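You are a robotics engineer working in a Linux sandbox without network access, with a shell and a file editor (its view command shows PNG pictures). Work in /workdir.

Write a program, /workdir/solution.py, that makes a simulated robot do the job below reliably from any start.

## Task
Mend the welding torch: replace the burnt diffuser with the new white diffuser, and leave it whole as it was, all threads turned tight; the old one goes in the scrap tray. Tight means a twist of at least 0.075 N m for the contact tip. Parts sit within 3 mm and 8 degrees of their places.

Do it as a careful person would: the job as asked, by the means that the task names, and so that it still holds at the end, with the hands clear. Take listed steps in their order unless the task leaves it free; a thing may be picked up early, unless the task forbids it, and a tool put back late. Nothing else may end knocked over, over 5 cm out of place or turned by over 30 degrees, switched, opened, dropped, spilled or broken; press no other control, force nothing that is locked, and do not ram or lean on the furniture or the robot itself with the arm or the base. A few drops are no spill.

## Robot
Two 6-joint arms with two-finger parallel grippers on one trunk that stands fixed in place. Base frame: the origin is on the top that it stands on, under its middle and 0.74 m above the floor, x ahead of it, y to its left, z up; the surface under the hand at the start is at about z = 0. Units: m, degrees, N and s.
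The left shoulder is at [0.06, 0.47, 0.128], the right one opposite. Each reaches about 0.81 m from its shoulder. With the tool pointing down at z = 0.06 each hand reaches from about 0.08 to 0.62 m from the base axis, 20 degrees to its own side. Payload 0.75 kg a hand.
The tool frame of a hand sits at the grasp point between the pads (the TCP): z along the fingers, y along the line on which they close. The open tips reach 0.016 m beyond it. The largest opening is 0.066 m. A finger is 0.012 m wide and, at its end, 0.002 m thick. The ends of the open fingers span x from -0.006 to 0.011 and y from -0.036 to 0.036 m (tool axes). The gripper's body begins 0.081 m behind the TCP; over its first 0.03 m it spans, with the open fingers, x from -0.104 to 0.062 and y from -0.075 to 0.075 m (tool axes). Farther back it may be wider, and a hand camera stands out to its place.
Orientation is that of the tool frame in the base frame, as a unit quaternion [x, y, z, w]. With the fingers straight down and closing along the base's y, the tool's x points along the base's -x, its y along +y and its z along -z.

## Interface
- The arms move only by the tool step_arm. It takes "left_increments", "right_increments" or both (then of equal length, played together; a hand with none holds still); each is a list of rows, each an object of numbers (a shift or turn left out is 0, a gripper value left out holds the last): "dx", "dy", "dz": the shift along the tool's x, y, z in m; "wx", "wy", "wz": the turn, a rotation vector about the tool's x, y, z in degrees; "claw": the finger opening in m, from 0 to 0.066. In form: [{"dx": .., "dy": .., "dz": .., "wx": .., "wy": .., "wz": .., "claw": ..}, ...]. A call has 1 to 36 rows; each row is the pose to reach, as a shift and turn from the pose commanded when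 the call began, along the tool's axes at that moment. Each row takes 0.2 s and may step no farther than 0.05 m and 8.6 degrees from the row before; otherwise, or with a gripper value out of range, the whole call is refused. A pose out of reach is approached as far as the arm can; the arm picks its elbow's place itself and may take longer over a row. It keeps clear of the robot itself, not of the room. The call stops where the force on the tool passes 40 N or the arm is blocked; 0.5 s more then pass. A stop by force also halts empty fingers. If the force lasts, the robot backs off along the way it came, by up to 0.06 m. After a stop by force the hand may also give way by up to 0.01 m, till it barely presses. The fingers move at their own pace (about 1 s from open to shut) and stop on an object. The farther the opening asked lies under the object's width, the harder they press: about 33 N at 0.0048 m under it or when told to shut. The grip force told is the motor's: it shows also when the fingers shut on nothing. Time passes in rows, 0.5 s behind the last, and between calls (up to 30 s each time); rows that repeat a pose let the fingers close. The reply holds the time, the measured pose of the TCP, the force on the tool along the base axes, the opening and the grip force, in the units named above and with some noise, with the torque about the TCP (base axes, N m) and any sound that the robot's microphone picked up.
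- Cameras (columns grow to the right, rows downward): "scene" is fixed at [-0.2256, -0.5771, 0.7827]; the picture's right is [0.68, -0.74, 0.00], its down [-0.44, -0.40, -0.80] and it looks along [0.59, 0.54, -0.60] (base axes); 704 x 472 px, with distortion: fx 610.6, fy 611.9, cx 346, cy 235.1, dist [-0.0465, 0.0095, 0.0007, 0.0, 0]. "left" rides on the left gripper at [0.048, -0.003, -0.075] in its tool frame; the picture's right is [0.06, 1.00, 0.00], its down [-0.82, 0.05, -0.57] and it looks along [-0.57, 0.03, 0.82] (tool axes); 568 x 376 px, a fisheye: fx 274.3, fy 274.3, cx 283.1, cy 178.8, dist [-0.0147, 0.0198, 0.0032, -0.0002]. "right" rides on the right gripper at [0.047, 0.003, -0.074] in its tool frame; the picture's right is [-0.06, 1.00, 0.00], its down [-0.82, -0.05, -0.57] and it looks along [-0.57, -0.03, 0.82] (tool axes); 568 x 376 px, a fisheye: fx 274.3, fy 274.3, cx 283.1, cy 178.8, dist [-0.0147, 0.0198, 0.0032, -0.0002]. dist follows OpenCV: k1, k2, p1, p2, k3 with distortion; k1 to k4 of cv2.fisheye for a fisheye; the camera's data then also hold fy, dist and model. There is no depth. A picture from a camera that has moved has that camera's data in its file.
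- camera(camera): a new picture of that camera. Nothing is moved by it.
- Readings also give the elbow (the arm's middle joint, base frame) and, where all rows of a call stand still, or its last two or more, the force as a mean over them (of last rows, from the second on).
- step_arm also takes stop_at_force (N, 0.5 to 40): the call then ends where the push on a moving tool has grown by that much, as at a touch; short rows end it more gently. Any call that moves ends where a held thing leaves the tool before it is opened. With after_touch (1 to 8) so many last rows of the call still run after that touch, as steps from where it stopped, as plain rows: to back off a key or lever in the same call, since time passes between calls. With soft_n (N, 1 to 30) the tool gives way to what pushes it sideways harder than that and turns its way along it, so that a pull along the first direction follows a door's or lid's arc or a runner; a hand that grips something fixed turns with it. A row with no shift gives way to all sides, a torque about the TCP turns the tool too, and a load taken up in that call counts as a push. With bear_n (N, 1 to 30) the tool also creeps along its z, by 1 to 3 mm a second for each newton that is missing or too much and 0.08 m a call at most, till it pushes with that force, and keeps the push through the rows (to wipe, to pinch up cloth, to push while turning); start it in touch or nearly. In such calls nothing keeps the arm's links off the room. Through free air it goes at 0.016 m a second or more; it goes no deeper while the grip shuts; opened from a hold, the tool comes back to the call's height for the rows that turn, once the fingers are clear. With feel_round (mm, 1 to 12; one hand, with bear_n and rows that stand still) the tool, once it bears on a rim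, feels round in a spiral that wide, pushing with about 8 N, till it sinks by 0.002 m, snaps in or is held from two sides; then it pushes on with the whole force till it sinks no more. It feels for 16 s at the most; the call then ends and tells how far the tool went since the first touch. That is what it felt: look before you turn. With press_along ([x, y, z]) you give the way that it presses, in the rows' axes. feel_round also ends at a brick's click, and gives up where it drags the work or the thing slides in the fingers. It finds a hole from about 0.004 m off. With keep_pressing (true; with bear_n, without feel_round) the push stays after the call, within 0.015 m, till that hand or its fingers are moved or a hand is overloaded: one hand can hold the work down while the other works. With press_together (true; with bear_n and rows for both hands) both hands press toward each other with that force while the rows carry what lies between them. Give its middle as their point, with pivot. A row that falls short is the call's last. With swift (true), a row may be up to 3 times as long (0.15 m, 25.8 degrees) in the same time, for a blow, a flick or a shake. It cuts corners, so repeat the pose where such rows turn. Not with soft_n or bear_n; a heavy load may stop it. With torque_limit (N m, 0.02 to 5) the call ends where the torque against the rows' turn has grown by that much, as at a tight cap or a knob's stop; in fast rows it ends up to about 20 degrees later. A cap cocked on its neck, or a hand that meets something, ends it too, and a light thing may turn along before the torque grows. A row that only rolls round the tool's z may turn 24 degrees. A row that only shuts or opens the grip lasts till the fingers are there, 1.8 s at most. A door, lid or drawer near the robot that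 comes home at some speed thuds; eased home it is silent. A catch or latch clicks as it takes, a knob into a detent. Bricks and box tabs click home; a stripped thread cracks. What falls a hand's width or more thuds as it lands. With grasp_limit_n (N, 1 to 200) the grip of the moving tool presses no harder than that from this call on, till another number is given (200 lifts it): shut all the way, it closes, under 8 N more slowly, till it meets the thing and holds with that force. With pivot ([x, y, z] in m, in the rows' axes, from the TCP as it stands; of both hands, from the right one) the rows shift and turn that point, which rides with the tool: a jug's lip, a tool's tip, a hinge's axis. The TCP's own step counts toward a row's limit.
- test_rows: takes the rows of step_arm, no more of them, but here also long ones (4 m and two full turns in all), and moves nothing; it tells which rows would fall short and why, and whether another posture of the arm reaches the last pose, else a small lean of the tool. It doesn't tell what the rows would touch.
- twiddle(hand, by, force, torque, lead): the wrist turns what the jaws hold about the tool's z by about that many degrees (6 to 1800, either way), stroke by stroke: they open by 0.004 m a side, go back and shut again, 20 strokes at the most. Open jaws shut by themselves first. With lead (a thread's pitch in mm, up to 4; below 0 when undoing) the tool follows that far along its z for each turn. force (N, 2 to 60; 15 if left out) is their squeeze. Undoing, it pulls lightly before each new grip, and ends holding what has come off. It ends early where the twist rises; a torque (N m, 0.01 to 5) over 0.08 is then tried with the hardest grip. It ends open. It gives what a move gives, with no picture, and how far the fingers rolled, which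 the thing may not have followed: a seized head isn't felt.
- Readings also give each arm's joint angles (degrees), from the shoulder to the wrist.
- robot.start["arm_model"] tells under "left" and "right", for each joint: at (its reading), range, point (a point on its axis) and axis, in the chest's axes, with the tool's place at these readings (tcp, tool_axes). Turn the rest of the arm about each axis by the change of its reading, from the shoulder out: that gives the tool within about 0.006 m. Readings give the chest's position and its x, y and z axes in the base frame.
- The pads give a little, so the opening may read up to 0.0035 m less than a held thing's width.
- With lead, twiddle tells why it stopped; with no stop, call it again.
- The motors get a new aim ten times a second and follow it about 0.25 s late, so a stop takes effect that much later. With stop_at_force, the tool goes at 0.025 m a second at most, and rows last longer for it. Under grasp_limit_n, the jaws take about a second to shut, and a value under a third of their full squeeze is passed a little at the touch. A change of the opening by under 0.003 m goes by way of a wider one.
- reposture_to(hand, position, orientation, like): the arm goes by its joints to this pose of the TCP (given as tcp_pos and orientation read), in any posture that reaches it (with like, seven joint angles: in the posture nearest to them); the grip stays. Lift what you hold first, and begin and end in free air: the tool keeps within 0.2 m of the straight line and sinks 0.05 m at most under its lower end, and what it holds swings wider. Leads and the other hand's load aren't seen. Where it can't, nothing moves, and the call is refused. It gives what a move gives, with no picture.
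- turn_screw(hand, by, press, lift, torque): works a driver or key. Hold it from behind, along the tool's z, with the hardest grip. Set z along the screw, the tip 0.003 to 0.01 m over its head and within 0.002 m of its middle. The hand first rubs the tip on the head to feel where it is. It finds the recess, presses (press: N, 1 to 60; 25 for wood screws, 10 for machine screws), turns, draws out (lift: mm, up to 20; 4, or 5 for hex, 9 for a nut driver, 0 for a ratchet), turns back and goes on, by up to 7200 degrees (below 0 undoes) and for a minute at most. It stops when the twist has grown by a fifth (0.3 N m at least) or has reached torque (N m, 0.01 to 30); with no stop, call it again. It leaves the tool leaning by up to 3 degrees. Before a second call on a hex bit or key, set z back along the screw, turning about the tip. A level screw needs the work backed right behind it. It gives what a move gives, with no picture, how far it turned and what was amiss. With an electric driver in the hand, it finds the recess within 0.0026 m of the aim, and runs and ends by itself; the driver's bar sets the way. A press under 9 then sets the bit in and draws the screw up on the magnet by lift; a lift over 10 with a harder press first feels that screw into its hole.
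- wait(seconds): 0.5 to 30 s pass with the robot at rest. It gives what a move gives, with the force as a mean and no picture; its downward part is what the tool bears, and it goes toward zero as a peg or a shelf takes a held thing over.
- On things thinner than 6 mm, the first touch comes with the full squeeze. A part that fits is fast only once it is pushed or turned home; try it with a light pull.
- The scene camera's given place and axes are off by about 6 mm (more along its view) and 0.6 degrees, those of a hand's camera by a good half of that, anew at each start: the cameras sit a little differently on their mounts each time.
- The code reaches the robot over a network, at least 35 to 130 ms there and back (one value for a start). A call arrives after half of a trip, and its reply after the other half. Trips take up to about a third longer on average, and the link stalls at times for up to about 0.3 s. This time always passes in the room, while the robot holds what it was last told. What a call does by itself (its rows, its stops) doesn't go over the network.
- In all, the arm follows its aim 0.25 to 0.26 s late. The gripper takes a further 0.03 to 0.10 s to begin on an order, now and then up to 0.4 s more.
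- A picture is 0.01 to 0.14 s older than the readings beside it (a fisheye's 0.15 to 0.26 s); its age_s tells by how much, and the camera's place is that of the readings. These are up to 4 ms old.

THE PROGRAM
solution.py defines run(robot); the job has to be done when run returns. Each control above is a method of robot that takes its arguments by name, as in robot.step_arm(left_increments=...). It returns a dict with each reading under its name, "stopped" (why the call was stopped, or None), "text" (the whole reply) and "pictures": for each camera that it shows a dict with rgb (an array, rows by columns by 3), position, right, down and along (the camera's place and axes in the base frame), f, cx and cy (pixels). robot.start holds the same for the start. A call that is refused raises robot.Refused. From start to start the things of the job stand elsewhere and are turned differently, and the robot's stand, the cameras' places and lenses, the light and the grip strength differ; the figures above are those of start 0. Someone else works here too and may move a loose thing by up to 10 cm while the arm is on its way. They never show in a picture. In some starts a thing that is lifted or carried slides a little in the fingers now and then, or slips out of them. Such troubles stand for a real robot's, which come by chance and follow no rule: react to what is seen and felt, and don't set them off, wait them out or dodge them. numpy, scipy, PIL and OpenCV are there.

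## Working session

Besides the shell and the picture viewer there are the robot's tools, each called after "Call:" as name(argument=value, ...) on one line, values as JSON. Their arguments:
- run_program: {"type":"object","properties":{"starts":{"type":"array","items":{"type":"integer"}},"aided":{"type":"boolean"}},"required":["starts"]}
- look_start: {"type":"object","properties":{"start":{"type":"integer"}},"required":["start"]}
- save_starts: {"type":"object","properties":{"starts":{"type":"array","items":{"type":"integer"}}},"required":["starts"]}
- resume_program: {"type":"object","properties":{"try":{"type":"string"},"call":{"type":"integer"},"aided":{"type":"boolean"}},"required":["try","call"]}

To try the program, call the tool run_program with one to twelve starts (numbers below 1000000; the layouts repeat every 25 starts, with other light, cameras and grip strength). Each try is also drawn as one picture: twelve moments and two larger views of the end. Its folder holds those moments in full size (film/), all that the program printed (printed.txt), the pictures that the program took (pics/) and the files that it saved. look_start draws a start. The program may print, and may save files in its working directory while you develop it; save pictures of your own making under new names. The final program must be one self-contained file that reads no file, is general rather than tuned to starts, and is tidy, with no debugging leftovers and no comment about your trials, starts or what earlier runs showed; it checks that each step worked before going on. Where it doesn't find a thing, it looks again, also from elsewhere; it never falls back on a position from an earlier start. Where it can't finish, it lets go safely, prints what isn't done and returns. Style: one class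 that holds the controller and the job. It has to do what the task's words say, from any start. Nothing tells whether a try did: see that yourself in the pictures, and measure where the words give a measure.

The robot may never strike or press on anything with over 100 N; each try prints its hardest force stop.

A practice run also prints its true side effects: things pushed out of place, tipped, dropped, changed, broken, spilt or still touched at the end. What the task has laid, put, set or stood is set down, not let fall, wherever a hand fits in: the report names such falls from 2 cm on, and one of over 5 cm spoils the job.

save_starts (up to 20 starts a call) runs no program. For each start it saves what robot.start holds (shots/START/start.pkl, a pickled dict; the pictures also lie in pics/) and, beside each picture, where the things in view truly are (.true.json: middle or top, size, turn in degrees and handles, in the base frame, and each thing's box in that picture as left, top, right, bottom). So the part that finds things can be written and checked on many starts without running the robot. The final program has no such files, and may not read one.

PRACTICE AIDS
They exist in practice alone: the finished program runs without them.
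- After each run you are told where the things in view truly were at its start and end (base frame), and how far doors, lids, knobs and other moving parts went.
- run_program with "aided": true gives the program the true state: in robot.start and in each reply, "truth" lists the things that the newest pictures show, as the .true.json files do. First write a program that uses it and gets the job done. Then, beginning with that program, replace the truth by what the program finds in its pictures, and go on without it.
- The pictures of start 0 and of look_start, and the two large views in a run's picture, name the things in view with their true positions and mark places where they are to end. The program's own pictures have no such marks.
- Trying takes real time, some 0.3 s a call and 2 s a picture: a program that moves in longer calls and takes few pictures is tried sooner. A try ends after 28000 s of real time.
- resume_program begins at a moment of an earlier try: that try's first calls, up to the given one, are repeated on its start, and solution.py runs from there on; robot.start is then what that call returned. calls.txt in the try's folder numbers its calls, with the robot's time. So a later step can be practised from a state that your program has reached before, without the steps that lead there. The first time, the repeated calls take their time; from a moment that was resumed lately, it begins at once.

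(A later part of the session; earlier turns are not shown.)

```bash
cd /workdir && cat src/a_head.py src/b_arm.py
```

```text
"""Mend a welding torch with two arms: swap its burnt diffuser for the new white one.

Places are given in the torch's frame: the origin is on the table under the torch's head, z points up
and y toward the parts rack. A part's own frame has its origin in the middle of its lower end and z
along its axis. Every thing is modelled as a few convex pieces, which serve both to find it in the
hand cameras' pictures and to keep the hands clear of it.
"""
from itertools import chain, product
from types import SimpleNamespace

import cv2
import numpy as np
from numpy.linalg import inv, norm
from scipy.spatial import ConvexHull
from scipy.spatial.distance import cdist

UP = np.array([0.0, 0.0, 1.0])
STILL = np.eye(4)


def unit(v):
    return v / (norm(v, axis=-1, keepdims=True) + 1e-12)


def rot(vector):
    return cv2.Rodrigues(np.asarray(vector, float))[0]


def rotvec(matrix):
    return cv2.Rodrigues(np.ascontiguousarray(matrix[:3, :3]))[0].ravel()


def frame(origin=(0, 0, 0), axes=np.eye(3)):
    pose = np.eye(4)
    pose[:3, :3], pose[:3, 3] = axes, origin
    return pose


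def spin(degrees, axis=2):
    return frame(axes=rot(np.radians(degrees) * np.eye(3)[axis]))


def nudge(change):
    """The pose that a rotation vector and a shift, six numbers in all, stand for."""
    return frame(change[3:6], rot(change[:3]))


def apply(pose, points):
    return np.asarray(points) @ pose[:3, :3].T + pose[:3, 3]


def gap(start, end):
    """The rotation vector and the shift that lead from one pose to another."""
    return np.r_[rotvec(end[:3, :3] @ start[:3, :3].T), end[:3, 3] - start[:3, 3]]


def tool(place, heading, lean=0.0):
    """A tool pose whose camera faces the heading, with the fingers tipped that way from straight down."""
    return frame(place) @ spin(heading) @ spin(180 - lean, 1)


def tones(rgb):
    """Colours on a scale on which the light's tint is an offset and its brightness counts little."""
    logs = np.log(np.asarray(rgb, np.float32) + 8)
    return logs - 0.6 * logs.mean(-1, keepdims=True)


def piece(points, colour=None, solid=True):
    """A convex piece of a thing. One without a colour only hides what lies behind it."""
    points = np.array(points, float)
    planes = np.unique(ConvexHull(points).equations.round(6), axis=0) if solid else None
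    return SimpleNamespace(points=points, colour=colour, planes=planes)


def block(xs, ys, zs, colour=None):
    return piece(list(product(xs, ys, zs)), colour, solid=len(zs) > 1)


def lathe(profile, colour=None, at=(0, 0), sides=24):
    """A turned piece with the given (radius, height) profile; a single pair gives a flat disc."""
    angles = np.arange(sides) * 2 * np.pi / sides
    points = [(at[0] + r * np.cos(a), at[1] + r * np.sin(a), z) for r, z in profile for a in angles]
    return piece(points, colour, solid=len(profile) > 1)


def rod(start, end, radius):
    corners = unit(np.array([p for p in product((-1, 0, 1), repeat=3) if any(p)], float)) * radius
    return piece(np.vstack([corners + start, corners + end]))


TABLE, BLUE, SLATE, PAPER = (135, 170, 150), (80, 165, 225), (80, 82, 92), (235, 240, 238)
BLACK, HOLE, STEEL, RED = (45, 48, 50), (25, 22, 18), (205, 205, 205), (190, 45, 60)
BRASS, BRIGHT_BRASS, COPPER = (120, 115, 55), (225, 205, 115), (140, 80, 42)


def diffuser(side, end, bore):
    return [lathe([(0.01, 0), (0.01, 0.024)], side)] + [
        lathe([(r, z)], colour) for z in (0, 0.024) for r, colour in ((0.01, end), (0.007, bore))]


SHAPES = {
    "base": [block((-0.0448, 0.0448), (-0.11, 0.0396), (0, 0.008), BLUE),
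             block((-0.0853, -0.0147), (0.0965, 0.304), (0, 0.003), SLATE),
             block((-0.0853, -0.0147), (0.11, 0.2905), (0, 0.014), SLATE),
             *[lathe([(0.0037, 0.0092)], STEEL, at) for at in product((-0.033, 0.033), (-0.0986, 0.028))],
             *[block((-0.083, -0.0694), (y - 0.0273, y + 0.0273), (0.0142,), PAPER) for y in (0.1401, 0.2003, 0.2605)],
             lathe([(0.0077, 0.0142)], PAPER, (-0.05, 0.2003)),
             lathe([(0.0042, 0.0142)], HOLE, (-0.05, 0.2003)),
             lathe([(0.005, 0.014), (0.005, 0.025)], None, (-0.05, 0.1401), 8),
             lathe([(0.009, 0.014), (0.009, 0.025)], None, (-0.05, 0.2605), 8)],
    "torch": [piece([(x, y, z) for x in (-0.024, 0.024)
                     for y, z in ((-0.088, 0.008), (-0.088, 0.034), (-0.056, 0.034), (-0.024, 0.008))]),
              rod((0, -0.040, 0.030), (0, -0.036, 0.034), 0.0145),
              rod((0, -0.033, 0.038), (0, -0.008, 0.066), 0.010),
              rod((0, -0.008, 0.066), (0, 0, 0.082), 0.010),
              lathe([(0.0135, 0.090), (0.0135, 0.103)], BLACK),
              lathe([(0.011, 0.103), (0.011, 0.1235)], BRASS),
              lathe([(0.0104, 0.1245)], BRIGHT_BRASS),
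              lathe([(0.006, 0.1245), (0.006, 0.1485)], BRASS),
              lathe([(0.0056, 0.1495)], BRIGHT_BRASS),
              lathe([(0.0045, 0.1495)], HOLE)],
    "nozzle": [lathe([(0.0135, 0), (0.0135, 0.062), (0.0102, 0.084)], (100, 115, 108)),
               lathe([(0.0115, 0)], HOLE), lathe([(0.01, 0.084)], (165, 165, 165)), lathe([(0.0079, 0.084)], HOLE)],
    "tip": [lathe([(0.003, 0), (0.003, 0.0095)], COPPER),
            lathe([(0.00866, 0.0095), (0.00866, 0.025)], COPPER, sides=6),
            lathe([(0.006, 0.025), (0.006, 0.036), (0.0036, 0.045)], COPPER),
            lathe([(0.0034, 0.045)], (190, 110, 60))],
    "old diffuser": diffuser((48, 46, 46), (60, 58, 58), HOLE),
    "new diffuser": diffuser((185, 190, 190), (240, 242, 240), (110, 112, 112)),
    "tray": [block((-0.0515, 0.0515), (-0.0615, 0.0615), (0, 0.004), RED)] + [
        piece([(x * (0.0515 + z / 10), y * (0.0615 + z / 10), z) for x in xs for y in ys for z in (0, 0.03)], RED)
        for wall in ((-1, -0.95), (0.95, 1)) for xs, ys in ((wall, (-1, 1)), ((-1, 1), wall))],
    "leaflet": [piece([(x, y, z) for x, z in ((0, 0), (0.135, 0.265), (0.193, 0)) for y in (-0.21, 0.21)])],
}
# Points on the leaflet's face, just inside its lower edge and its sides, and the same just outside.
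LEAFLET_RIM = np.array([[(0.51 * z, y, z) for y, z in [(y, 0.012 * s) for y in np.linspace(-0.2, 0.2, 30)] + [
    (side * (0.21 - 0.01 * s), z) for side in (-1, 1) for z in np.linspace(0.01, 0.13, 8)]] for s in (1, -1)])

NOZZLE, TIP, OLD, NEW = "nozzle", "tip", "old diffuser", "new diffuser"
# Each part's size; where on its axis it is gripped, by which point of the pads; and on the torch the
# height of its seat and the height from which it is lowered.
PARTS = {
    NOZZLE: SimpleNamespace(width=0.027, length=0.084, hold=0.048, pad=(0.001, 0, 0.004), seat=0.103, entry=0.21),
    TIP: SimpleNamespace(width=0.015, length=0.045, hold=0.024, pad=(0.0, 0, 0.008), seat=0.140, entry=0.17),
    OLD: SimpleNamespace(width=0.020, length=0.024, hold=0.0145, pad=(0.002, 0, 0.008), seat=0.125, entry=0.165),
    NEW: SimpleNamespace(width=0.020, length=0.024, hold=0.0145, pad=(0.002, 0, 0.008), seat=0.125, entry=0.165),
}
SEATS = {name: frame((0, 0, part.seat)) for name, part in PARTS.items()}
STEM_TOP = 0.1495
PITCH, THREAD = 0.00125, 0.0054  # of the tip's thread, and how deep it goes in
BINDING, TIGHT = 0.09, 0.24  # the twists, with the wrist's friction, at which the tip begins to bind and is tight
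TIP_LOOSE = frame(UP * THREAD) @ SEATS[TIP]  # where the tip rests before its thread takes
SEEN, PLAIN = 0.6, 0.75  # the shares of a thing's outline that must be found to take it as seen, and as plainly seen
SPARE = 0.013  # by how much the jaws open wider than a part
LEANS = (0, 15, -15, 25, -25, 33, -33, -38, 42, -42, 50, 57, 64)  # angles between the fingers and a held part's axis

# The hand, in the tool's frame. A finger's y counts outward from its pad.
FINGER = np.array([[(x, y, z) for x in xs for y in ys] for z, xs, ys in (
    (0.016, (-0.002, 0.008), (0, 0.003)), (-0.026, (-0.018, 0.017), (0.002, 0.021)),
    (-0.065, (-0.029, 0.026), (0.004, 0.032)))])
HAND_BOXES = (((-0.024, 0.024), (-0.075, 0.075), (-0.105, -0.075)), ((-0.062, 0.062), (-0.03, 0.03), (-0.135, -0.081)),
              ((-0.104, -0.06), (-0.027, 0.027), (-0.11, -0.081)), ((-0.115, -0.06), (-0.027, 0.027), (-0.14, -0.09)))
FINGER_EDGES = np.array([[(-0.0208, 0.0052, -0.0358), (-0.002, -0.0001, 0.016)],
                         [(-0.002, -0.0001, 0.016), (0.0076, 0, 0.016)],
                         [(0.0083, 0.003, 0.0136), (0.0162, 0.0202, -0.0258)]])
FINGER_POINTS = np.vstack([a + (b - a) * t for a, b in zip(FINGER, FINGER[1:]) for t in np.linspace(0, 1, 7)])
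FINGER_POINTS = np.vstack([FINGER_POINTS, (FINGER_POINTS[1::4] + FINGER_POINTS[3::4]) / 2])
HAND_POINTS = np.array([p for box in HAND_BOXES for p in product(
    *[np.linspace(a, b, 2 + int((b - a) / 0.016)) for a, b in box])
    if any(np.isclose(c, ends).any() for c, ends in zip(p, box))])

WRIST, REACH = (0, 0, -0.2), 0.597  # the wrist in the tool's frame, and how far it may be from the shoulder
JOINTS = [0, 1, 3, 4, 5, 6]  # the moving ones among the seven that are read
TOUCH, PULL = 9.5, 14  # the forces, downward and upward, that are more than the joints' friction
SIDE_FRICTION = 12  # how much more of it there is sideways
PUSH = 25  # the force that presses the nozzle home


def hand_points(opening):
    """Points on the hand's surface, and the room that each should have."""
    fingers = FINGER_POINTS + [0, opening / 2, 0]
    points = np.vstack([fingers, fingers * [1, -1, 1], HAND_POINTS])
    return points, np.interp(-points[:, 2], [-0.016, 0.03, 0.08], [0.0025, 0.006, 0.013])


class TorchRepair:
    """The controller of both arms and the job. A step that fails raises RuntimeError."""

    def __init__(self, robot):
        self.robot = robot
        self.now = robot.start
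        self.random = np.random.default_rng(0)
        self.arms = [self.describe_arm(name) for name in ("left", "right")]
        self.places = {}  # the known things that no hand holds
        self.handled = set()  # the parts that have been picked up
        self.last_seen = {}
        self.turner = self.helper = None  # the arm that screws the tip, and the other
        self.tight = False

    def note(self, *words):
        pass


    def mark(self, tag):
        pass

    # ---- Arms ----

    def describe_arm(self, name):
        start = self.robot.start
        model, chest = start["arm_model"][name], np.array(start["chest position"])
        signs = np.array([1, 1, 1, 1, 1, 1] if name == "left" else [-1, 1, 1, -1, 1, -1])  # undo the mirroring
        arm = SimpleNamespace(
            name=name, signs=signs, at=np.radians(model["at"])[JOINTS] * signs, limits=np.radians(model["range"])[JOINTS],
            points=np.array(model["point"])[JOINTS] + chest, axes=unit(np.array(model["axis"])[JOINTS] * signs[:, None]),
            tool=frame(np.array(model["tcp"]) + chest, rot(rotvec(np.array(model["tool_axes"]).T))),
            base=STILL, tied=False, part=None, grasp=None, resting=False, way_out=UP)
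        # The estimated errors: six joint offsets, the camera's turn and shift on its mount, the base's shift.
        arm.error = np.zeros(15)
        arm.covariance = np.diag(np.r_[np.radians([3, 1.5, 1.5, 2.5, 2, 2]), [0.006] * 3, 0.002, 0.002, 0.004,
                                       0.05, 0.05, 0.003] ** 2)
        picture = start["pictures"][name]
        axes = np.array([picture["right"], picture["down"], picture["along"]]).T
        arm.aim = self.reading(arm)
        arm.mount = inv(arm.aim) @ frame(picture["position"], rot(rotvec(axes)))
        arm.seen_at = self.joints(arm)
        return arm

    def other(self, arm):
        return self.arms[arm is self.arms[0]]

    def reading(self, arm):
        *vector, scalar = self.now[arm.name + "_orientation"]
        turn = unit(np.array(vector, float)) * 2 * np.arctan2(norm(vector), scalar)
        return frame(self.now[arm.name + "_tcp_pos"], rot(turn))

    def opening(self, arm):
        return self.now[arm.name + "_grip_width"]

    def force(self, arm):
        """The force on the tool in the torch's frame, the joints' friction included."""
        return arm.base[:3, :3] @ self.now.get(arm.name + "_mean force", self.now[arm.name + "_wrist_force"])

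    def twist(self, arm):
        """The torque with which the tool is held back from a clockwise roll."""
        return -self.reading(arm)[:3, 2] @ self.now[arm.name + "_wrist_torque"]

    @staticmethod
    def forward(arm, q):
        """The tool's pose, its Jacobian and the joints' places in the robot's frame."""
        pose, points, axes = np.eye(4), np.empty((6, 3)), np.empty((6, 3))
        for i, (point, axis, angle) in enumerate(zip(arm.points, arm.axes, q - arm.at)):
            points[i], axes[i], turn = apply(pose, point), pose[:3, :3] @ axis, rot(axis * angle)
            pose = pose @ frame(point - turn @ point, turn)
        pose = pose @ arm.tool
        return pose, np.vstack([axes.T, np.cross(axes, pose[:3, 3] - points).T]), points

    def joints(self, arm):
        """The joint angles, sharpened by the finer reading of the tool's position."""
        q = np.radians(self.now[arm.name + "_joint angles"])[JOINTS] * arm.signs
        pose, jacobian, _ = self.forward(arm, q)
        weights = np.repeat([1.0, 20.0], 3)
        slope = jacobian * weights[:, None]
        return q + np.linalg.solve(slope.T @ slope + 4 * np.eye(6), slope.T @ (weights * gap(pose, self.reading(arm))))

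    def command(self, arm):
        """The joint angles that the arm was last told to take."""
        q = self.joints(arm)
        for _ in range(4):
            pose, jacobian, _ = self.forward(arm, q)
            q = q + np.linalg.solve(jacobian.T @ jacobian + 1e-6 * np.eye(6), jacobian.T @ gap(pose, arm.aim))
        return q

    def stiction(self, arm, q):
        """How far each joint's command must lie below (first row) or above it before friction lets it move."""
        outreach = norm((self.forward(arm, q)[2][4] - arm.points[1])[:2])
        return np.radians([[-0.14, -0.85 - 3.5 * outreach, -0.65, -0.06, -0.2, -0.1],
                           [0.14, 0.05 - 0.8 * outreach, -0.02, 0.06, 0.12, 0.1]])

    def pose(self, arm, q=None, error=None):
        """Where the tool truly is in the torch's frame."""
        q, error = self.joints(arm) if q is None else q, arm.error if error is None else error
        return frame(error[12:]) @ arm.base @ self.forward(arm, q + error[:6])[0]

    @staticmethod
    def mount(arm, error=None):
        return arm.mount @ nudge((arm.error if error is None else error)[6:12])

    def camera(self, arm, q=None, error=None):
        return self.pose(arm, q, error) @ self.mount(arm, error)

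    @staticmethod
    def shoulder(arm):
        return apply(arm.base, arm.points[1]) + arm.error[12:]

    def solve(self, arm, pose, q=None):
        """Joint angles that put the tool at a pose, the nearest to q if given; None if it's out of reach."""
        goal = inv(frame(arm.error[12:]) @ arm.base) @ pose
        wrist = apply(goal, WRIST) - arm.points[1]
        if norm(wrist) > REACH:
            return None
        if q is None:
            azimuth = np.arctan2(wrist[1], wrist[0])
            roll = np.arctan2(-goal[0, 1], goal[1, 1]) - azimuth
            q = np.array([-azimuth, 0.3, 1.1, 0, 1.2, (roll + np.pi) % (2 * np.pi) - np.pi])
        weights = np.repeat([0.2, 1.0], 3)
        for _ in range(25):
            at, jacobian, _ = self.forward(arm, q + arm.error[:6])
            miss, slope = weights * gap(at, goal), jacobian * weights[:, None]
            if norm(miss) < 2e-5:
                inside = (q > arm.limits[:, 0] + 0.1) & (q < arm.limits[:, 1] - 0.1)
                return q if inside.all() and q[2] > 0.3 and q[4] > 0.3 else None
            change = np.linalg.solve(slope.T @ slope + 1e-5 * np.eye(6), slope.T @ miss)
            q = q + change * min(1, 0.5 / np.abs(change).max())
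        return None

    def within_reach(self, arm, pose, point):
        """The pose, leant about a point of the tool just as far as the arm's length demands."""
        centre = apply(pose, point)
        axis = unit(np.cross(centre - self.shoulder(arm), UP))
        for angle in np.arange(0, 0.2, 0.005):
            leant = frame(centre, rot(axis * angle)) @ frame(-centre) @ pose
            if norm(apply(leant, WRIST) - self.shoulder(arm)) < REACH:
                break
        return leant

    # ---- Moving ----

    def drive(self, arm, commands, claw=None):
        """Takes the arm's command through the given joint angles."""
        poses, last = [], self.command(arm)
        for q in commands:
            for count in range(1, 200):
                steps = [self.forward(arm, q)[0] for q in np.linspace(last, q, count + 1)]
                gaps = np.array([gap(a, b) for a, b in zip(steps, steps[1:])])
                if norm(gaps[:, :3], axis=1).max() < np.radians(8) and norm(gaps[:, 3:], axis=1).max() < 0.04:
                    break
            poses, last = poses + steps[1:], q
        for first in range(0, len(poses), 36):
            rows = []
            for pose in poses[first:first + 36]:
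                change = inv(arm.aim) @ pose
                values = np.r_[change[:3, 3], np.degrees(rotvec(change))].tolist()
                rows.append(dict(zip(("dx", "dy", "dz", "wx", "wy", "wz"), values), **({"claw": claw} if claw else {})))
            self.now = self.robot.step_arm(**{arm.name + "_increments": rows})
            arm.aim = pose
            if self.stopped():
                raise RuntimeError("the %s arm was stopped" % arm.name)
        self.check_hold(arm)

    def stopped(self):
        """Tells whether the last move ended early, and if so takes up the arms' commands anew."""
        ended = bool(self.now["stopped"]) or "short" in self.now["text"]
        if ended:
            self.hold_still()
        return ended

    def hold_still(self):
        """Makes the place where each arm stands its command."""
        for arm in sorted(self.arms, key=lambda arm: arm.resting):
            arm.aim = self.reading(arm)
            turn = rotvec(arm.aim)
            self.now = self.robot.reposture_to(
                hand=arm.name, position=arm.aim[:3, 3].tolist(), like=self.now[arm.name + "_joint angles"],
                orientation=np.r_[unit(turn) * np.sin(norm(turn) / 2), np.cos(norm(turn) / 2)].tolist())

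    def jaws(self, arm, claw):
        self.now = self.robot.step_arm(**{arm.name + "_increments": [{"claw": claw}]})
        self.stopped()

    def roll(self, arm, degrees, pace=23, **options):
        """Rolls the hand, counterclockwise from above for degrees over 0. Tells whether it wasn't stopped."""
        calls = int(np.ceil(abs(degrees) / min(120, 36 * pace)))
        for _ in range(calls):
            angles = np.linspace(0, -degrees / calls, 1 + int(np.ceil(abs(degrees) / calls / pace)))[1:]
            self.now = self.robot.step_arm(**{arm.name + "_increments": [{"wz": a} for a in angles.tolist()]}, **options)
            arm.aim = arm.aim @ spin(angles[-1])
            if self.stopped():
                return False
        return True

    def check_hold(self, arm):
        name = arm.part
        if name and self.opening(arm) < PARTS[name].width / 2:
            self.last_seen[name], arm.part = self.pose(arm)[:3, 3] * [1, 1, 0], None
            raise RuntimeError("the %s slipped out of the fingers" % name)

    def relax(self, arm):
        """Takes away any push or pull without moving the arm."""
        q = self.joints(arm)
        self.drive(arm, [q + self.stiction(arm, q).mean(0)])

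    def steer(self, arm, goal, point=(0, 0, 0)):
        """One short move that takes a point of the tool toward its place at the goal pose.

        A joint that has to turn back ends up less exactly, so it is left alone unless it is needed."""
        q, goal = self.joints(arm), self.within_reach(arm, goal, point)
        tension, pose, band = self.command(arm) - q, self.pose(arm, q), self.stiction(arm, q)
        weights = np.array([0.05, 0.05, 0.02, 1, 1, 0.5])
        miss = weights * gap(pose @ frame(point), goal @ frame(point))
        slope = np.array([weights * gap(pose @ frame(point), self.pose(arm, q + 1e-4 * e) @ frame(point)) / 1e-4
                          for e in np.eye(6)]).T
        best = None
        for moving in product((0, 1), repeat=6):
            change = np.linalg.lstsq(slope * moving, miss, rcond=None)[0] * moving
            needed = np.where(change > 0, np.maximum(tension, band[1]), np.minimum(tension, band[0]))
            doubt = (0.0004 + 0.25 * np.abs(needed - tension) ** 0.5 * 0.07) * moving
            cost = norm(slope @ change - miss) ** 2 + norm(slope * doubt) ** 2
            if best is None or cost < best[0]:
                best = cost, q + change + np.where(moving, needed, band.mean(0))
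        self.drive(arm, [best[1]] * 3)

    def settle(self, arm, goal, point=(0, 0, 0), within=0.0005):
        goal = self.within_reach(arm, goal, point)
        for _ in range(7):
            miss = gap(self.pose(arm) @ frame(point), goal @ frame(point))
            self.note("   settle", np.degrees(miss[:3]).round(2), (miss[3:] * 1e3).round(2))
            if norm(miss[3:5]) < within and abs(miss[5]) < 0.002 and norm(miss[:2]) < 0.02:
                return
            self.steer(arm, goal, point)

    def feed(self, arm, goal, step, point=(0, 0, 0), force=None):
        """Moves the tool by the step, again and again, till it is abreast of the goal pose, something snaps
        home or the tool is held back with the given force. Gives the distance left."""
        way, stalls = unit(step), 0
        force = force or (PULL if way[2] > 0 else TOUCH) + SIDE_FRICTION * norm(way[:2])
        left = (apply(goal, point) - apply(self.pose(arm), point)) @ way
        for _ in range(80):
            if left < 0.001:
                break
            stride, before = min(norm(step), left), left
            self.steer(arm, frame(way * (stride - left)) @ goal, point)
            left = (apply(goal, point) - apply(self.pose(arm), point)) @ way
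            stalls = stalls + 1 if before - left < 0.6 * stride else 0
            self.note("   feed", (np.array([stride * np.sign(way[2]), before - left, left]) * 1e3).round(1),
                      (gap(self.pose(arm) @ frame(point), goal @ frame(point))[3:5] * 1e3).round(1),
                      self.now.get(arm.name + "_mean force"))
            if "snap" in self.now["text"] or stalls and -self.force(arm) @ way > force or stalls > 14:
                break
        return left

    def ladder(self, arm, q, width):
        """Joint angles that draw the hand up from q rung by rung, and aside or inward where it must."""
        rungs = [q]
        while len(rungs) < 9 and self.pose(arm, rungs[-1])[2, 3] < 0.33:
            pose, best = self.pose(arm, rungs[-1]), (-np.inf, None)
            inward = unit((self.shoulder(arm) - pose[:3, 3]) * [1, 1, 0])
            steps = np.array([(40, 0, 0), (40, 25, 0), (20, 45, 0), (40, -25, 0), (40, 10, 25), (40, 10, -25)]) / 1000
            for step in (*steps @ [UP, inward, np.cross(UP, inward)], 0.01 * UP - 0.03 * pose[:3, 2]):
                q = self.solve(arm, self.within_reach(arm, frame(step) @ pose, (0, 0, 0)), rungs[-1]) if best[0] < 1.3 else None
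                if q is not None:
                    room = min(self.clearance(arm, at, width, passing=True) for at in (q, (q + rungs[-1]) / 2))
                    best = max(best, (room, q), key=lambda option: option[0])
            if best[1] is None:
                break
            rungs.append(best[1])
        return rungs

    def travel(self, arm, goal, claw=None):
        """Goes to the given joint angles, drawing the arm up on the way as far as the things need."""
        def clear(a, b):
            count = 2 + int(np.abs((b - a) * [1, 1, 1, 0.5, 0.5, 0.3]).max() / 0.025)
            between = self.random.permutation(np.linspace(a, b, count))
            return all(self.clearance(arm, q, width, passing=True) >= enough - (1 - share) * abs(enough) for q in between)

        start, width = self.joints(arm), max(self.opening(arm), claw or 0)
        enough = min([1.0] + [self.clearance(arm, q, width, passing=True) for q in (start, goal)])
        ups, downs = (self.ladder(arm, q, width) for q in (start, goal))
        for share, (i, j) in product((0.85, 0.5), sorted(product(range(len(ups)), range(len(downs))), key=sum)):
            path = ups[:i + 1] + downs[j::-1]
            if clear(ups[i], downs[j]) and all(map(clear, path, path[1:])):
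                break
        else:
            raise RuntimeError("no clear way for the %s arm" % arm.name)
        commands, tension = [], np.clip(self.command(arm) - start, *self.stiction(arm, start))
        for a, b in zip(path, path[1:]):
            if np.abs(b - a).max() > 0.002:
                low, high = self.stiction(arm, b)
                tension = np.where(np.abs(b - a) < 0.002, tension, np.where(b > a, high, low))
                commands += [a + tension] * (not commands) + [b + tension]
        self.note("travel", arm.name, i, j, share, round(enough, 2), np.degrees(goal).round())
        arm.way_out = UP
        self.drive(arm, commands, claw)

    def rest(self, arm):
        """Takes a hand out of the other's way, to its own side of the table."""
        if not arm.resting:
            place = apply(arm.base, (0.24, np.sign(arm.points[1][1]) * 0.5, 0.26)) + arm.error[12:]
            self.travel(arm, self.solve(arm, tool(place, np.degrees(rotvec(arm.base)[2]))))
            arm.resting = True

    def go(self, arm, goal, claw=None):
        """Travels once the other arm is out of the way."""
        self.rest(self.other(arm))
        arm.resting = False
        self.travel(arm, goal, claw)
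```

```bash
cd /workdir && cat src/c_vision.py src/d_plan.py
```

```text
    # ---- Seeing ----

    @staticmethod
    def project(picture, points):
        """Where points given in a hand camera's frame show in its fisheye picture."""
        k = picture["dist"]
        off_axis = np.hypot(points[..., 0], points[..., 1]) + 1e-12
        angle = np.arctan2(off_axis, points[..., 2])
        square = np.minimum(angle ** 2, 2.0)
        scale = angle * (1 + square * (k[0] + square * (k[1] + square * (k[2] + square * k[3])))) / off_axis
        return points[..., :2] * scale[..., None] * [picture["f"], picture["fy"]] + [picture["cx"], picture["cy"]]

    @staticmethod
    def sample(image, pixels):
        flat = pixels.reshape(len(pixels), -1, 2).astype(np.float32)
        values = cv2.remap(image, flat, None, cv2.INTER_LINEAR, borderMode=cv2.BORDER_REPLICATE)
        return values.reshape(pixels.shape[:-1] + image.shape[2:])

    def develop(self, arm, picture):
        """Adds to a picture a smoothed copy and a mask of what the fingers and the lens's rim hide."""
        picture = dict(picture, smooth=cv2.GaussianBlur(picture["rgb"].astype(np.float32), (0, 0), 0.6))
        rows, columns = np.indices(picture["rgb"].shape[:2])
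        hidden = np.uint8((np.hypot(columns - picture["cx"], rows - picture["cy"]) > 290) | (rows > 350))
        half = self.now[arm.name + "_grip_width"] / 2
        for side in (-1, 1):
            points = apply(inv(self.mount(arm)), (FINGER.reshape(-1, 3) + [0, half, 0]) * [1, side, 1])
            cv2.fillConvexPoly(hidden, cv2.convexHull(np.int32(self.project(picture, points).round())), 1)
        picture["hidden"] = cv2.dilate(hidden, np.ones((5, 5), np.uint8)) > 0
        return picture

    @staticmethod
    def silhouette(points, eye):
        """Evenly spaced points round a convex piece's outline as seen from the eye."""
        ahead = unit(unit(points - eye).mean(0))
        across = unit(np.cross(ahead, [0.3, 0.8, 0.1]))
        flat = (points - eye) @ np.c_[across, np.cross(ahead, across)]
        flat /= np.maximum((points - eye) @ ahead, 1e-3)[:, None]
        corners = cv2.convexHull(np.float32(flat), returnPoints=False)[:, 0]
        loop = points[np.r_[corners, corners[0]]]
        along = np.r_[0, np.cumsum(norm(np.diff(unit(loop - eye), axis=0), axis=1))]
        steps = np.linspace(0, along[-1], max(20, int(along[-1] / 0.014)), endpoint=False)
        return np.array([np.interp(steps, along, loop[:, i]) for i in range(3)]).T

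    def draw(self, picture, things):
        """Paints the things, given as {name: pose in the camera's frame} from back to front.

        Gives an image of piece numbers (0 is the table) and the pieces with their outlines."""
        numbers = np.zeros(picture["hidden"].shape, np.uint8)
        drawn = [SimpleNamespace(name="table", colour=TABLE)]
        for name, pose in things.items():
            eye = inv(pose)[:3, 3]
            for part in sorted(SHAPES[name], key=lambda p: -round(np.abs(p.points[:, 2] - eye[2]).min(), 5)
                               * (not p.points[:, 2].min() < eye[2] < p.points[:, 2].max())):
                points = self.silhouette(part.points, eye)
                seen = apply(pose, points)
                if unit(seen.mean(0))[2] > 0:
                    pixels = self.project(picture, seen)
                    cv2.fillPoly(numbers, [np.int32((pixels * 16).round())], len(drawn), shift=4)
                    drawn.append(SimpleNamespace(name=name, colour=part.colour, points=points, pixels=pixels))
        return numbers, drawn

    def expected_edges(self, picture, things, wanted):
        """The outline points that should show of the wanted things, given as {name: pose to list it at}.

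        Each row holds a point, the way out in the picture, the colour step, and the piece's width."""
        numbers, drawn = self.draw(picture, things)
        colours = np.array([PAPER if d.name == "leaflet" else d.colour or [np.nan] * 3 for d in drawn], float)
        size = np.array(numbers.shape[::-1])
        edges = [np.zeros((0, 9))]
        for number, d in enumerate(drawn):
            if d.name not in wanted or d.colour is None:
                continue
            along = np.roll(d.pixels, -1, 0) - np.roll(d.pixels, 1, 0)
            outward = unit(along[:, ::-1] * [1, -1])
            inner, outer = (tuple(np.clip((d.pixels + outward * s).round(), 0, size - 1).astype(int).T[::-1])
                            for s in (-1.0, 1.6))
            step = colours[number] - colours[numbers[outer]]
            step -= 0.6 * step.mean(1, keepdims=True)
            shows = (numbers[inner] == number) & (numbers[outer] < number) & (norm(step, axis=1) > 20)
            shows &= ~picture["hidden"][outer] & (d.pixels > 3).all(1) & (d.pixels < size - 4).all(1)
            width = 8 * cv2.contourArea(np.float32(d.pixels)) / norm(along, axis=1).sum()
            edges.append(np.c_[apply(wanted[d.name], d.points), outward, unit(step), np.full(len(step), width)][shows])
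        return np.vstack(edges)

    def fit(self, picture, edges_at, view, spread):
        """Finds the change x, of covariance `spread`, at which the expected edges meet the picture's.

        view(x) takes the edges' points into the camera's frame and edges_at(x) lists the edges.
        Gives x, its covariance, and how many edges were found and expected."""
        def pixels(x, edges):
            return self.project(picture, apply(view(x), edges[:, :3]))

        def slopes(x, edges):
            at = pixels(x, edges)
            return at, np.stack([(pixels(x + 1e-5 * e, edges) - at) / 1e-5 for e in np.eye(len(x))], -1)

        def tone(at, edges):
            return np.einsum("e...c,ec->e...", self.sample(picture["smooth"], at), edges[:, 5:8])

        x, prior, root = np.zeros(len(spread)), inv(spread), np.linalg.cholesky(spread)
        for scale, apart in ((1.3, 3.0), (0.3, 1.5)):
            edges = edges_at(x)
            if len(edges) < 12:
                return x, spread, 0, len(edges)
            edges = edges[::1 + len(edges) // 250]
            at, slope = slopes(x, edges)
            tries = np.vstack([0 * x, self.random.normal(size=(3000, len(x))) @ root.T * scale])
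            moved, out = at[:, None] + (slope @ tries.T).transpose(0, 2, 1), edges[:, None, 3:5] * apart
            score = np.clip(tone(moved - out, edges) - tone(moved + out, edges), 0, 30).mean(0)
            x = x + tries[np.argmax(score - 0.1 * ((x + tries) @ prior * (x + tries)).sum(1))]
        for reach in (7, 5, 3, 2, 2):
            edges = edges_at(x)
            edges = edges[edges[:, 8] > reach]
            if len(edges) < 12:
                return x, spread, 0, len(edges)
            at, slope = slopes(x, edges)
            slope = np.einsum("eix,ei->ex", slope, edges[:, 3:5])
            offsets = np.arange(-reach - 1, reach + 1.1, 0.5)
            profile = tone(at[:, None] + edges[:, None, 3:5] * offsets[:, None], edges)
            fall = profile[:, :-2] - profile[:, 2:]
            crests = fall[:, 1:-1] * (fall[:, 1:-1] >= np.maximum(fall[:, :-2], fall[:, 2:]))
            peak = np.argmax(crests * np.exp(-0.5 * (offsets[2:-2] / reach) ** 2), 1)
            before, best, after = (fall[np.arange(len(edges)), peak + i] for i in range(3))
            found = (best > 4) & (best >= before) & (best >= after)
            miss = offsets[2 + peak] + 0.25 * (before - after) / np.minimum(before - 2 * best + after, -1e-6)
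            change = 0 * x
            for width in (1.0, 0.6, 0.4, 0.3, 0.3):
                weight = found / (1 + ((slope @ change - miss) / (width * reach)) ** 2) ** 1.5 / (0.5 * reach) ** 2
                information = prior + (slope.T * weight) @ slope
                change = np.linalg.solve(information, (slope.T * weight) @ miss - prior @ x)
            x = x + change
        self.last = (edges, miss - slope @ change, found)
        return x, inv(information), int((found & (np.abs(slope @ change - miss) < 1)).sum()), len(edges)

    def in_view(self, camera, **supposed):
        """The known things' poses in a camera's frame, from back to front."""
        places = dict(self.places, **{arm.part: self.pose(arm) @ arm.grasp for arm in self.arms if arm.part})
        places.update(supposed)
        depth = {"leaflet": -3, "tray": -2, "base": -1, "torch": 0.1}
        shown = [name for name in places if places[name] is not None]
        shown.sort(key=lambda name: depth.get(name) or apply(places[name], UP * PARTS[name].length)[2])
        return {name: inv(camera) @ places[name] for name in shown}

    @staticmethod
    def correct(arm, slope, change, left):
        """Updates an arm's error estimate from what was learnt about some functions of it."""
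        spread = slope @ arm.covariance @ slope.T
        gain = arm.covariance @ slope.T @ inv(spread)
        arm.error, arm.covariance = arm.error + gain @ change, arm.covariance - gain @ (spread - left) @ gain.T

    def calibrate(self, arm, picture):
        """Finds from the fingers' outlines how the camera sits on the hand."""
        def view(x):
            return inv(self.mount(arm, arm.error + slope.T @ x))

        def edges_at(x):
            edges = []
            for side in (-1, 1):
                ends = (FINGER_EDGES + [0, self.opening(arm) / 2, 0]) * [1, side, 1]
                middle = self.project(picture, apply(view(x), ends.mean((0, 1))))
                for (start, end), count in zip(ends, (22, 8, 18)):
                    points = np.linspace(start, end, count)
                    pixels = self.project(picture, apply(view(x), points))
                    outward = unit(np.gradient(pixels, axis=0)[:, ::-1] * [1, -1])
                    outward *= np.sign(((pixels - middle) * outward).sum())
                    edges.append(np.c_[points, outward, np.full((count, 4), [-0.58, -0.58, -0.58, 20])][1:-1])
            return np.vstack(edges)

        slope = np.eye(15)[6:12]
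        x, left, found, expected = self.fit(picture, edges_at, view, slope @ arm.covariance @ slope.T)
        self.note("calibrate", arm.name, found, expected, np.degrees(x[:3]).round(2), (x[3:] * 1e3).round(1))
        if found > 0.6 * expected:
            self.correct(arm, slope, x, left)
        return found > 0.6 * expected

    def camera_slope(self, arm):
        """How the camera's pose, in its own frame, changes with the arm's errors."""
        q = self.joints(arm)
        changes = [inv(self.camera(arm, q)) @ self.camera(arm, q, arm.error + 1e-4 * e) for e in np.eye(15)]
        return np.array([np.r_[rotvec(change), change[:3, 3]] / 1e-4 for change in changes]).T

    def refine(self, arm, picture):
        """Corrects the arm's error estimate from the way that the fixture shows in its camera."""
        camera, slope = self.camera(arm), self.camera_slope(arm)
        fixed = ["base", "torch"] + [name for name in (NOZZLE, TIP) if self.home(name)]

        def edges_at(x):
            seen_from = camera @ nudge(x)
            held = {arm.part: seen_from @ inv(self.mount(arm)) @ arm.grasp} if arm.part else {}
            return self.expected_edges(picture, self.in_view(seen_from, **held), {n: self.places[n] for n in fixed})

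        x, left, found, expected = self.fit(
            picture, edges_at, lambda x: inv(camera @ nudge(x)), slope @ arm.covariance @ slope.T)
        self.note("refine", arm.name, found, expected, np.degrees(x[:3]).round(2), (x[3:] * 1e3).round(1))
        if found >= max(25, 0.6 * expected):
            self.correct(arm, slope, x, left)
        return found >= max(25, 0.6 * expected)

    def locate(self, picture, name, place, about, doubt):
        """Fits a part's outline near a supposed place, letting it turn and shift in the frame `about` by
        the six standard deviations in doubt. Gives the place and the share of its outline that was found."""
        def moved(x):
            return about @ nudge(x) @ inv(about) @ place

        def edges_at(x):
            return self.expected_edges(picture, self.in_view(picture["camera"], **{name: moved(x)}), {name: STILL})

        x, _, found, expected = self.fit(
            picture, edges_at, lambda x: inv(picture["camera"]) @ moved(x), np.diag(np.square(doubt) + 1e-10))
        self.note("locate", name, found, expected, np.degrees(x[:3]).round(1), (x[3:] * 1e3).round(1))
        return moved(x), found / (expected + 5)

    def locate_along(self, picture, name, place, travel, turning=0.0):
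        """The best fit of a part that may have slid along its own axis by up to a distance."""
        places = [place @ frame(UP * z) for z in np.linspace(0, travel, 2 + int(abs(travel) / 0.005))]
        fits = [self.locate(picture, name, p, p, (0.004, 0.004, turning, 0.0006, 0.0006, 0.003)) for p in places]
        return max(fits, key=lambda fit: fit[1])

    def follow_grasp(self, arm, picture):
        """Corrects the held part's place in the hand where the picture clearly shows that it has slid."""
        name, pose = arm.part, self.pose(arm)
        place = pose @ arm.grasp
        _, kept = self.locate(picture, name, place, place, (0.008, 0.008, 0, 0.0008, 0.0008, 0.0008))
        if kept < 0.7:
            overhang = PARTS[name].length - apply(inv(arm.grasp), PARTS[name].pad)[2]
            slid, share = self.locate_along(picture, name, place, -overhang)
            if share > max(0.7, kept + 0.25):
                arm.grasp = inv(pose) @ slid
                self.note("GRASP changed", name, round(share, 2), round(kept, 2), (arm.grasp[:3, 3] * 1e3).round(1))
    # ---- Planning ----

    def distances(self, points, ignore=(), only=SHAPES):
        """How far each point is, at least, from the nearest known thing."""
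        nearest = np.full(len(points), np.inf)
        for name, place in self.places.items():
            if name in only and name not in ignore:
                local = apply(inv(place), points)
                for part in SHAPES[name]:
                    if part.planes is not None:
                        nearest = np.minimum(nearest, (part.planes[:, :3] @ local.T + part.planes[:, 3:]).max(0))
        return nearest

    def body(self, arm, q, opening):
        """Points of the hand and the forearm, each with its radius and the room that it should have."""
        pose, _, joints = self.forward(arm, q + arm.error[:6])
        hand, room = hand_points(opening)
        links = np.vstack([np.linspace(joints[2], joints[4], 12), np.linspace(joints[4], apply(pose, (0, 0, -0.14)), 4)])
        points = apply(frame(arm.error[12:]) @ arm.base, np.vstack([apply(pose, hand), links]))
        return points, np.r_[0 * room, [0.04] * len(links)], np.r_[room, [0.02] * len(links)]

    def clearance(self, arm, q, opening, ignore=(), passing=False, load=None):
        """The smallest ratio of room had to room wanted. A passing hand wants more, also for what it holds."""
        points, radii, room = self.body(arm, q, opening)
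        name, grasp = load or (passing and arm.part, arm.grasp)
        if name:
            held = apply(self.pose(arm, q) @ grasp, SHAPES[name][0].points[::2])
            points, radii = np.vstack([points, held]), np.r_[radii, np.zeros(len(held))]
            room = np.r_[room, np.full(len(held), 0.002)]
        ratio = ((np.minimum(self.distances(points, ignore), points[:, 2]) - radii) / (room + 0.012 * passing)).min()
        if passing:
            other = self.other(arm)
            there, thick, _ = self.body(other, self.joints(other), self.opening(other))
            ratio = min(ratio, (cdist(points[::3], there[::3]) - radii[::3, None] - thick[::3]).min() / 0.04)
        return ratio

    @staticmethod
    def grasp_for(name, lean):
        """A part's pose in the tool's frame when it is gripped with the fingers leaning to its axis."""
        return frame(PARTS[name].pad) @ inv(tool((0, 0, PARTS[name].hold), 0, lean))

    @staticmethod
    def on_torch(place):
        return norm(place[:2, 3]) < 0.008 and place[2, 3] > 0.09

    def access(self, arm, name, place, grasp, taking, roll=None, budget=np.inf):
        """The cheapest way for an arm to take a part from a place or to put it there, or None.

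        Gives the place turned to suit, the tool's pose there, its opening, the shift that takes it away
        and its joint angles after that shift. Where room is short, a loose part is taken off centre, so
        that the closing fingers draw it in, or is drawn away along the fingers rather than straight up."""
        part, standing, on_torch = PARTS[name], place[2, 2] > 0.9, self.on_torch(place)
        loose, ignore = taking and not on_torch, [name] + [n for n in PARTS if on_torch and self.seated(n)]
        turns = [spin(angle) for angle in (range(0, 360, 60 if name == TIP else 10) if standing else (90, 270))]
        if name in (OLD, NEW) and not standing:
            turns += [frame((0, 0, part.length)) @ spin(180, 1) @ turn for turn in turns]
        off_table = frame(UP * (0 if standing else 0.0195 - part.pad[2] - part.width / 2))
        height = part.length - part.hold + 0.024 if standing else 0.035
        height = max(height, on_torch * (part.entry - place[2, 3]))

        def cramp(room):
            return 3 * max(0, 1.2 - room) if room > 0.4 else np.inf

        best = None
        for aside in (0, -0.004, 0.004, -0.009, 0.009, -0.016, 0.016) if loose else (0,):
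            opening, options = part.width + SPARE + 2 * abs(aside), []
            hand, wanted = hand_points(opening)
            for turned in (place @ turn for turn in turns if 40 * abs(aside) < budget and opening < 0.066):
                pose = off_table @ turned @ inv(grasp) @ frame((0, aside, 0))
                if pose[2, 2] < -0.4 and norm(apply(pose, WRIST) - self.shoulder(arm)) < REACH:
                    points = apply(pose, hand)
                    least = cramp((np.minimum(self.distances(points, ignore), points[:, 2]) / wanted).min())
                    q = self.solve(arm, pose) if 40 * abs(aside) + least < budget else None
                    if q is not None:
                        strain = 40 * abs(aside) + 0.3 * abs(q[3]) + max(0, 0.6 - q[2]) + max(0, 0.6 - q[4])
                        strain += 0.05 * q[5] ** 2 if roll is None else (q[5] - np.radians(roll)) ** 2
                        options.append((strain, least, turned, pose, q, UP * height))
                        options += [(strain + 0.6, least, turned, pose, q, -0.06 * pose[:3, 2])] * loose
            for cost, least, turned, pose, q, away in sorted(options, key=lambda option: sum(option[:2])):
                if cost + least >= budget:
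                    break
                path = [frame(away * share) @ pose for share in np.linspace(0, 1, 5)]
                path = [self.solve(arm, self.within_reach(arm, p, part.pad) if name == TIP else p, q) for p in path]
                if all(q is not None for q in path):
                    rooms = [self.clearance(arm, q, opening, ignore) for q in path]
                    rooms += [self.clearance(arm, q, part.width, ignore, load=(name, grasp)) for q in path[1:] if loose]
                    cost += cramp(min(rooms))
                    if cost < budget:
                        budget, best = cost, SimpleNamespace(
                            cost=cost, place=turned, pose=pose, opening=opening, away=away, hover=path[-1])
        return best

    def plan(self, arms, name, source=None, goal=None):
        """The arm and the grasp that best take a part from one place to another, or None."""
        best = SimpleNamespace(cost=np.inf)
        for lean, arm in product(LEANS, arms):
            cost, grasp = abs(lean) / 60, self.grasp_for(name, lean)
            for place in (place for place in (goal, source) if place is not None):
                access = cost < best.cost and self.access(arm, name, place, grasp, place is source, None, best.cost - cost)
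                cost += access.cost if access else np.inf
            if cost < best.cost:
                best = SimpleNamespace(cost=cost, arm=arm, grasp=grasp, lean=lean)
        return best if best.cost < np.inf else None

    def free_spots(self, name, near):
        """Places on the table with room all round for a part to stand, the nearest to a point first."""
        spots = apply(self.arms[0].base, [(x, y, 0.01) for x in np.arange(0.13, 0.46, 0.03) for y in np.arange(-0.36, 0.37, 0.03)])
        room = np.minimum(self.distances(spots, [name]), norm(spots[:, :2], axis=1) - 0.05)
        room = np.min([room] + [norm((spots - self.shoulder(arm))[:, :2], axis=1) - 0.16 for arm in self.arms], axis=0)
        apart = np.minimum(self.distances(spots, [name], only=[n for n in PARTS if not self.seated(n)]), 0.16)
        order = np.argsort(norm((spots - near)[:, :2], axis=1) - 2 * np.minimum(room, 0.08) - 2 * apart)
        return [frame(spots[i] * [1, 1, 0]) for i in order if room[i] > 0.045]
```

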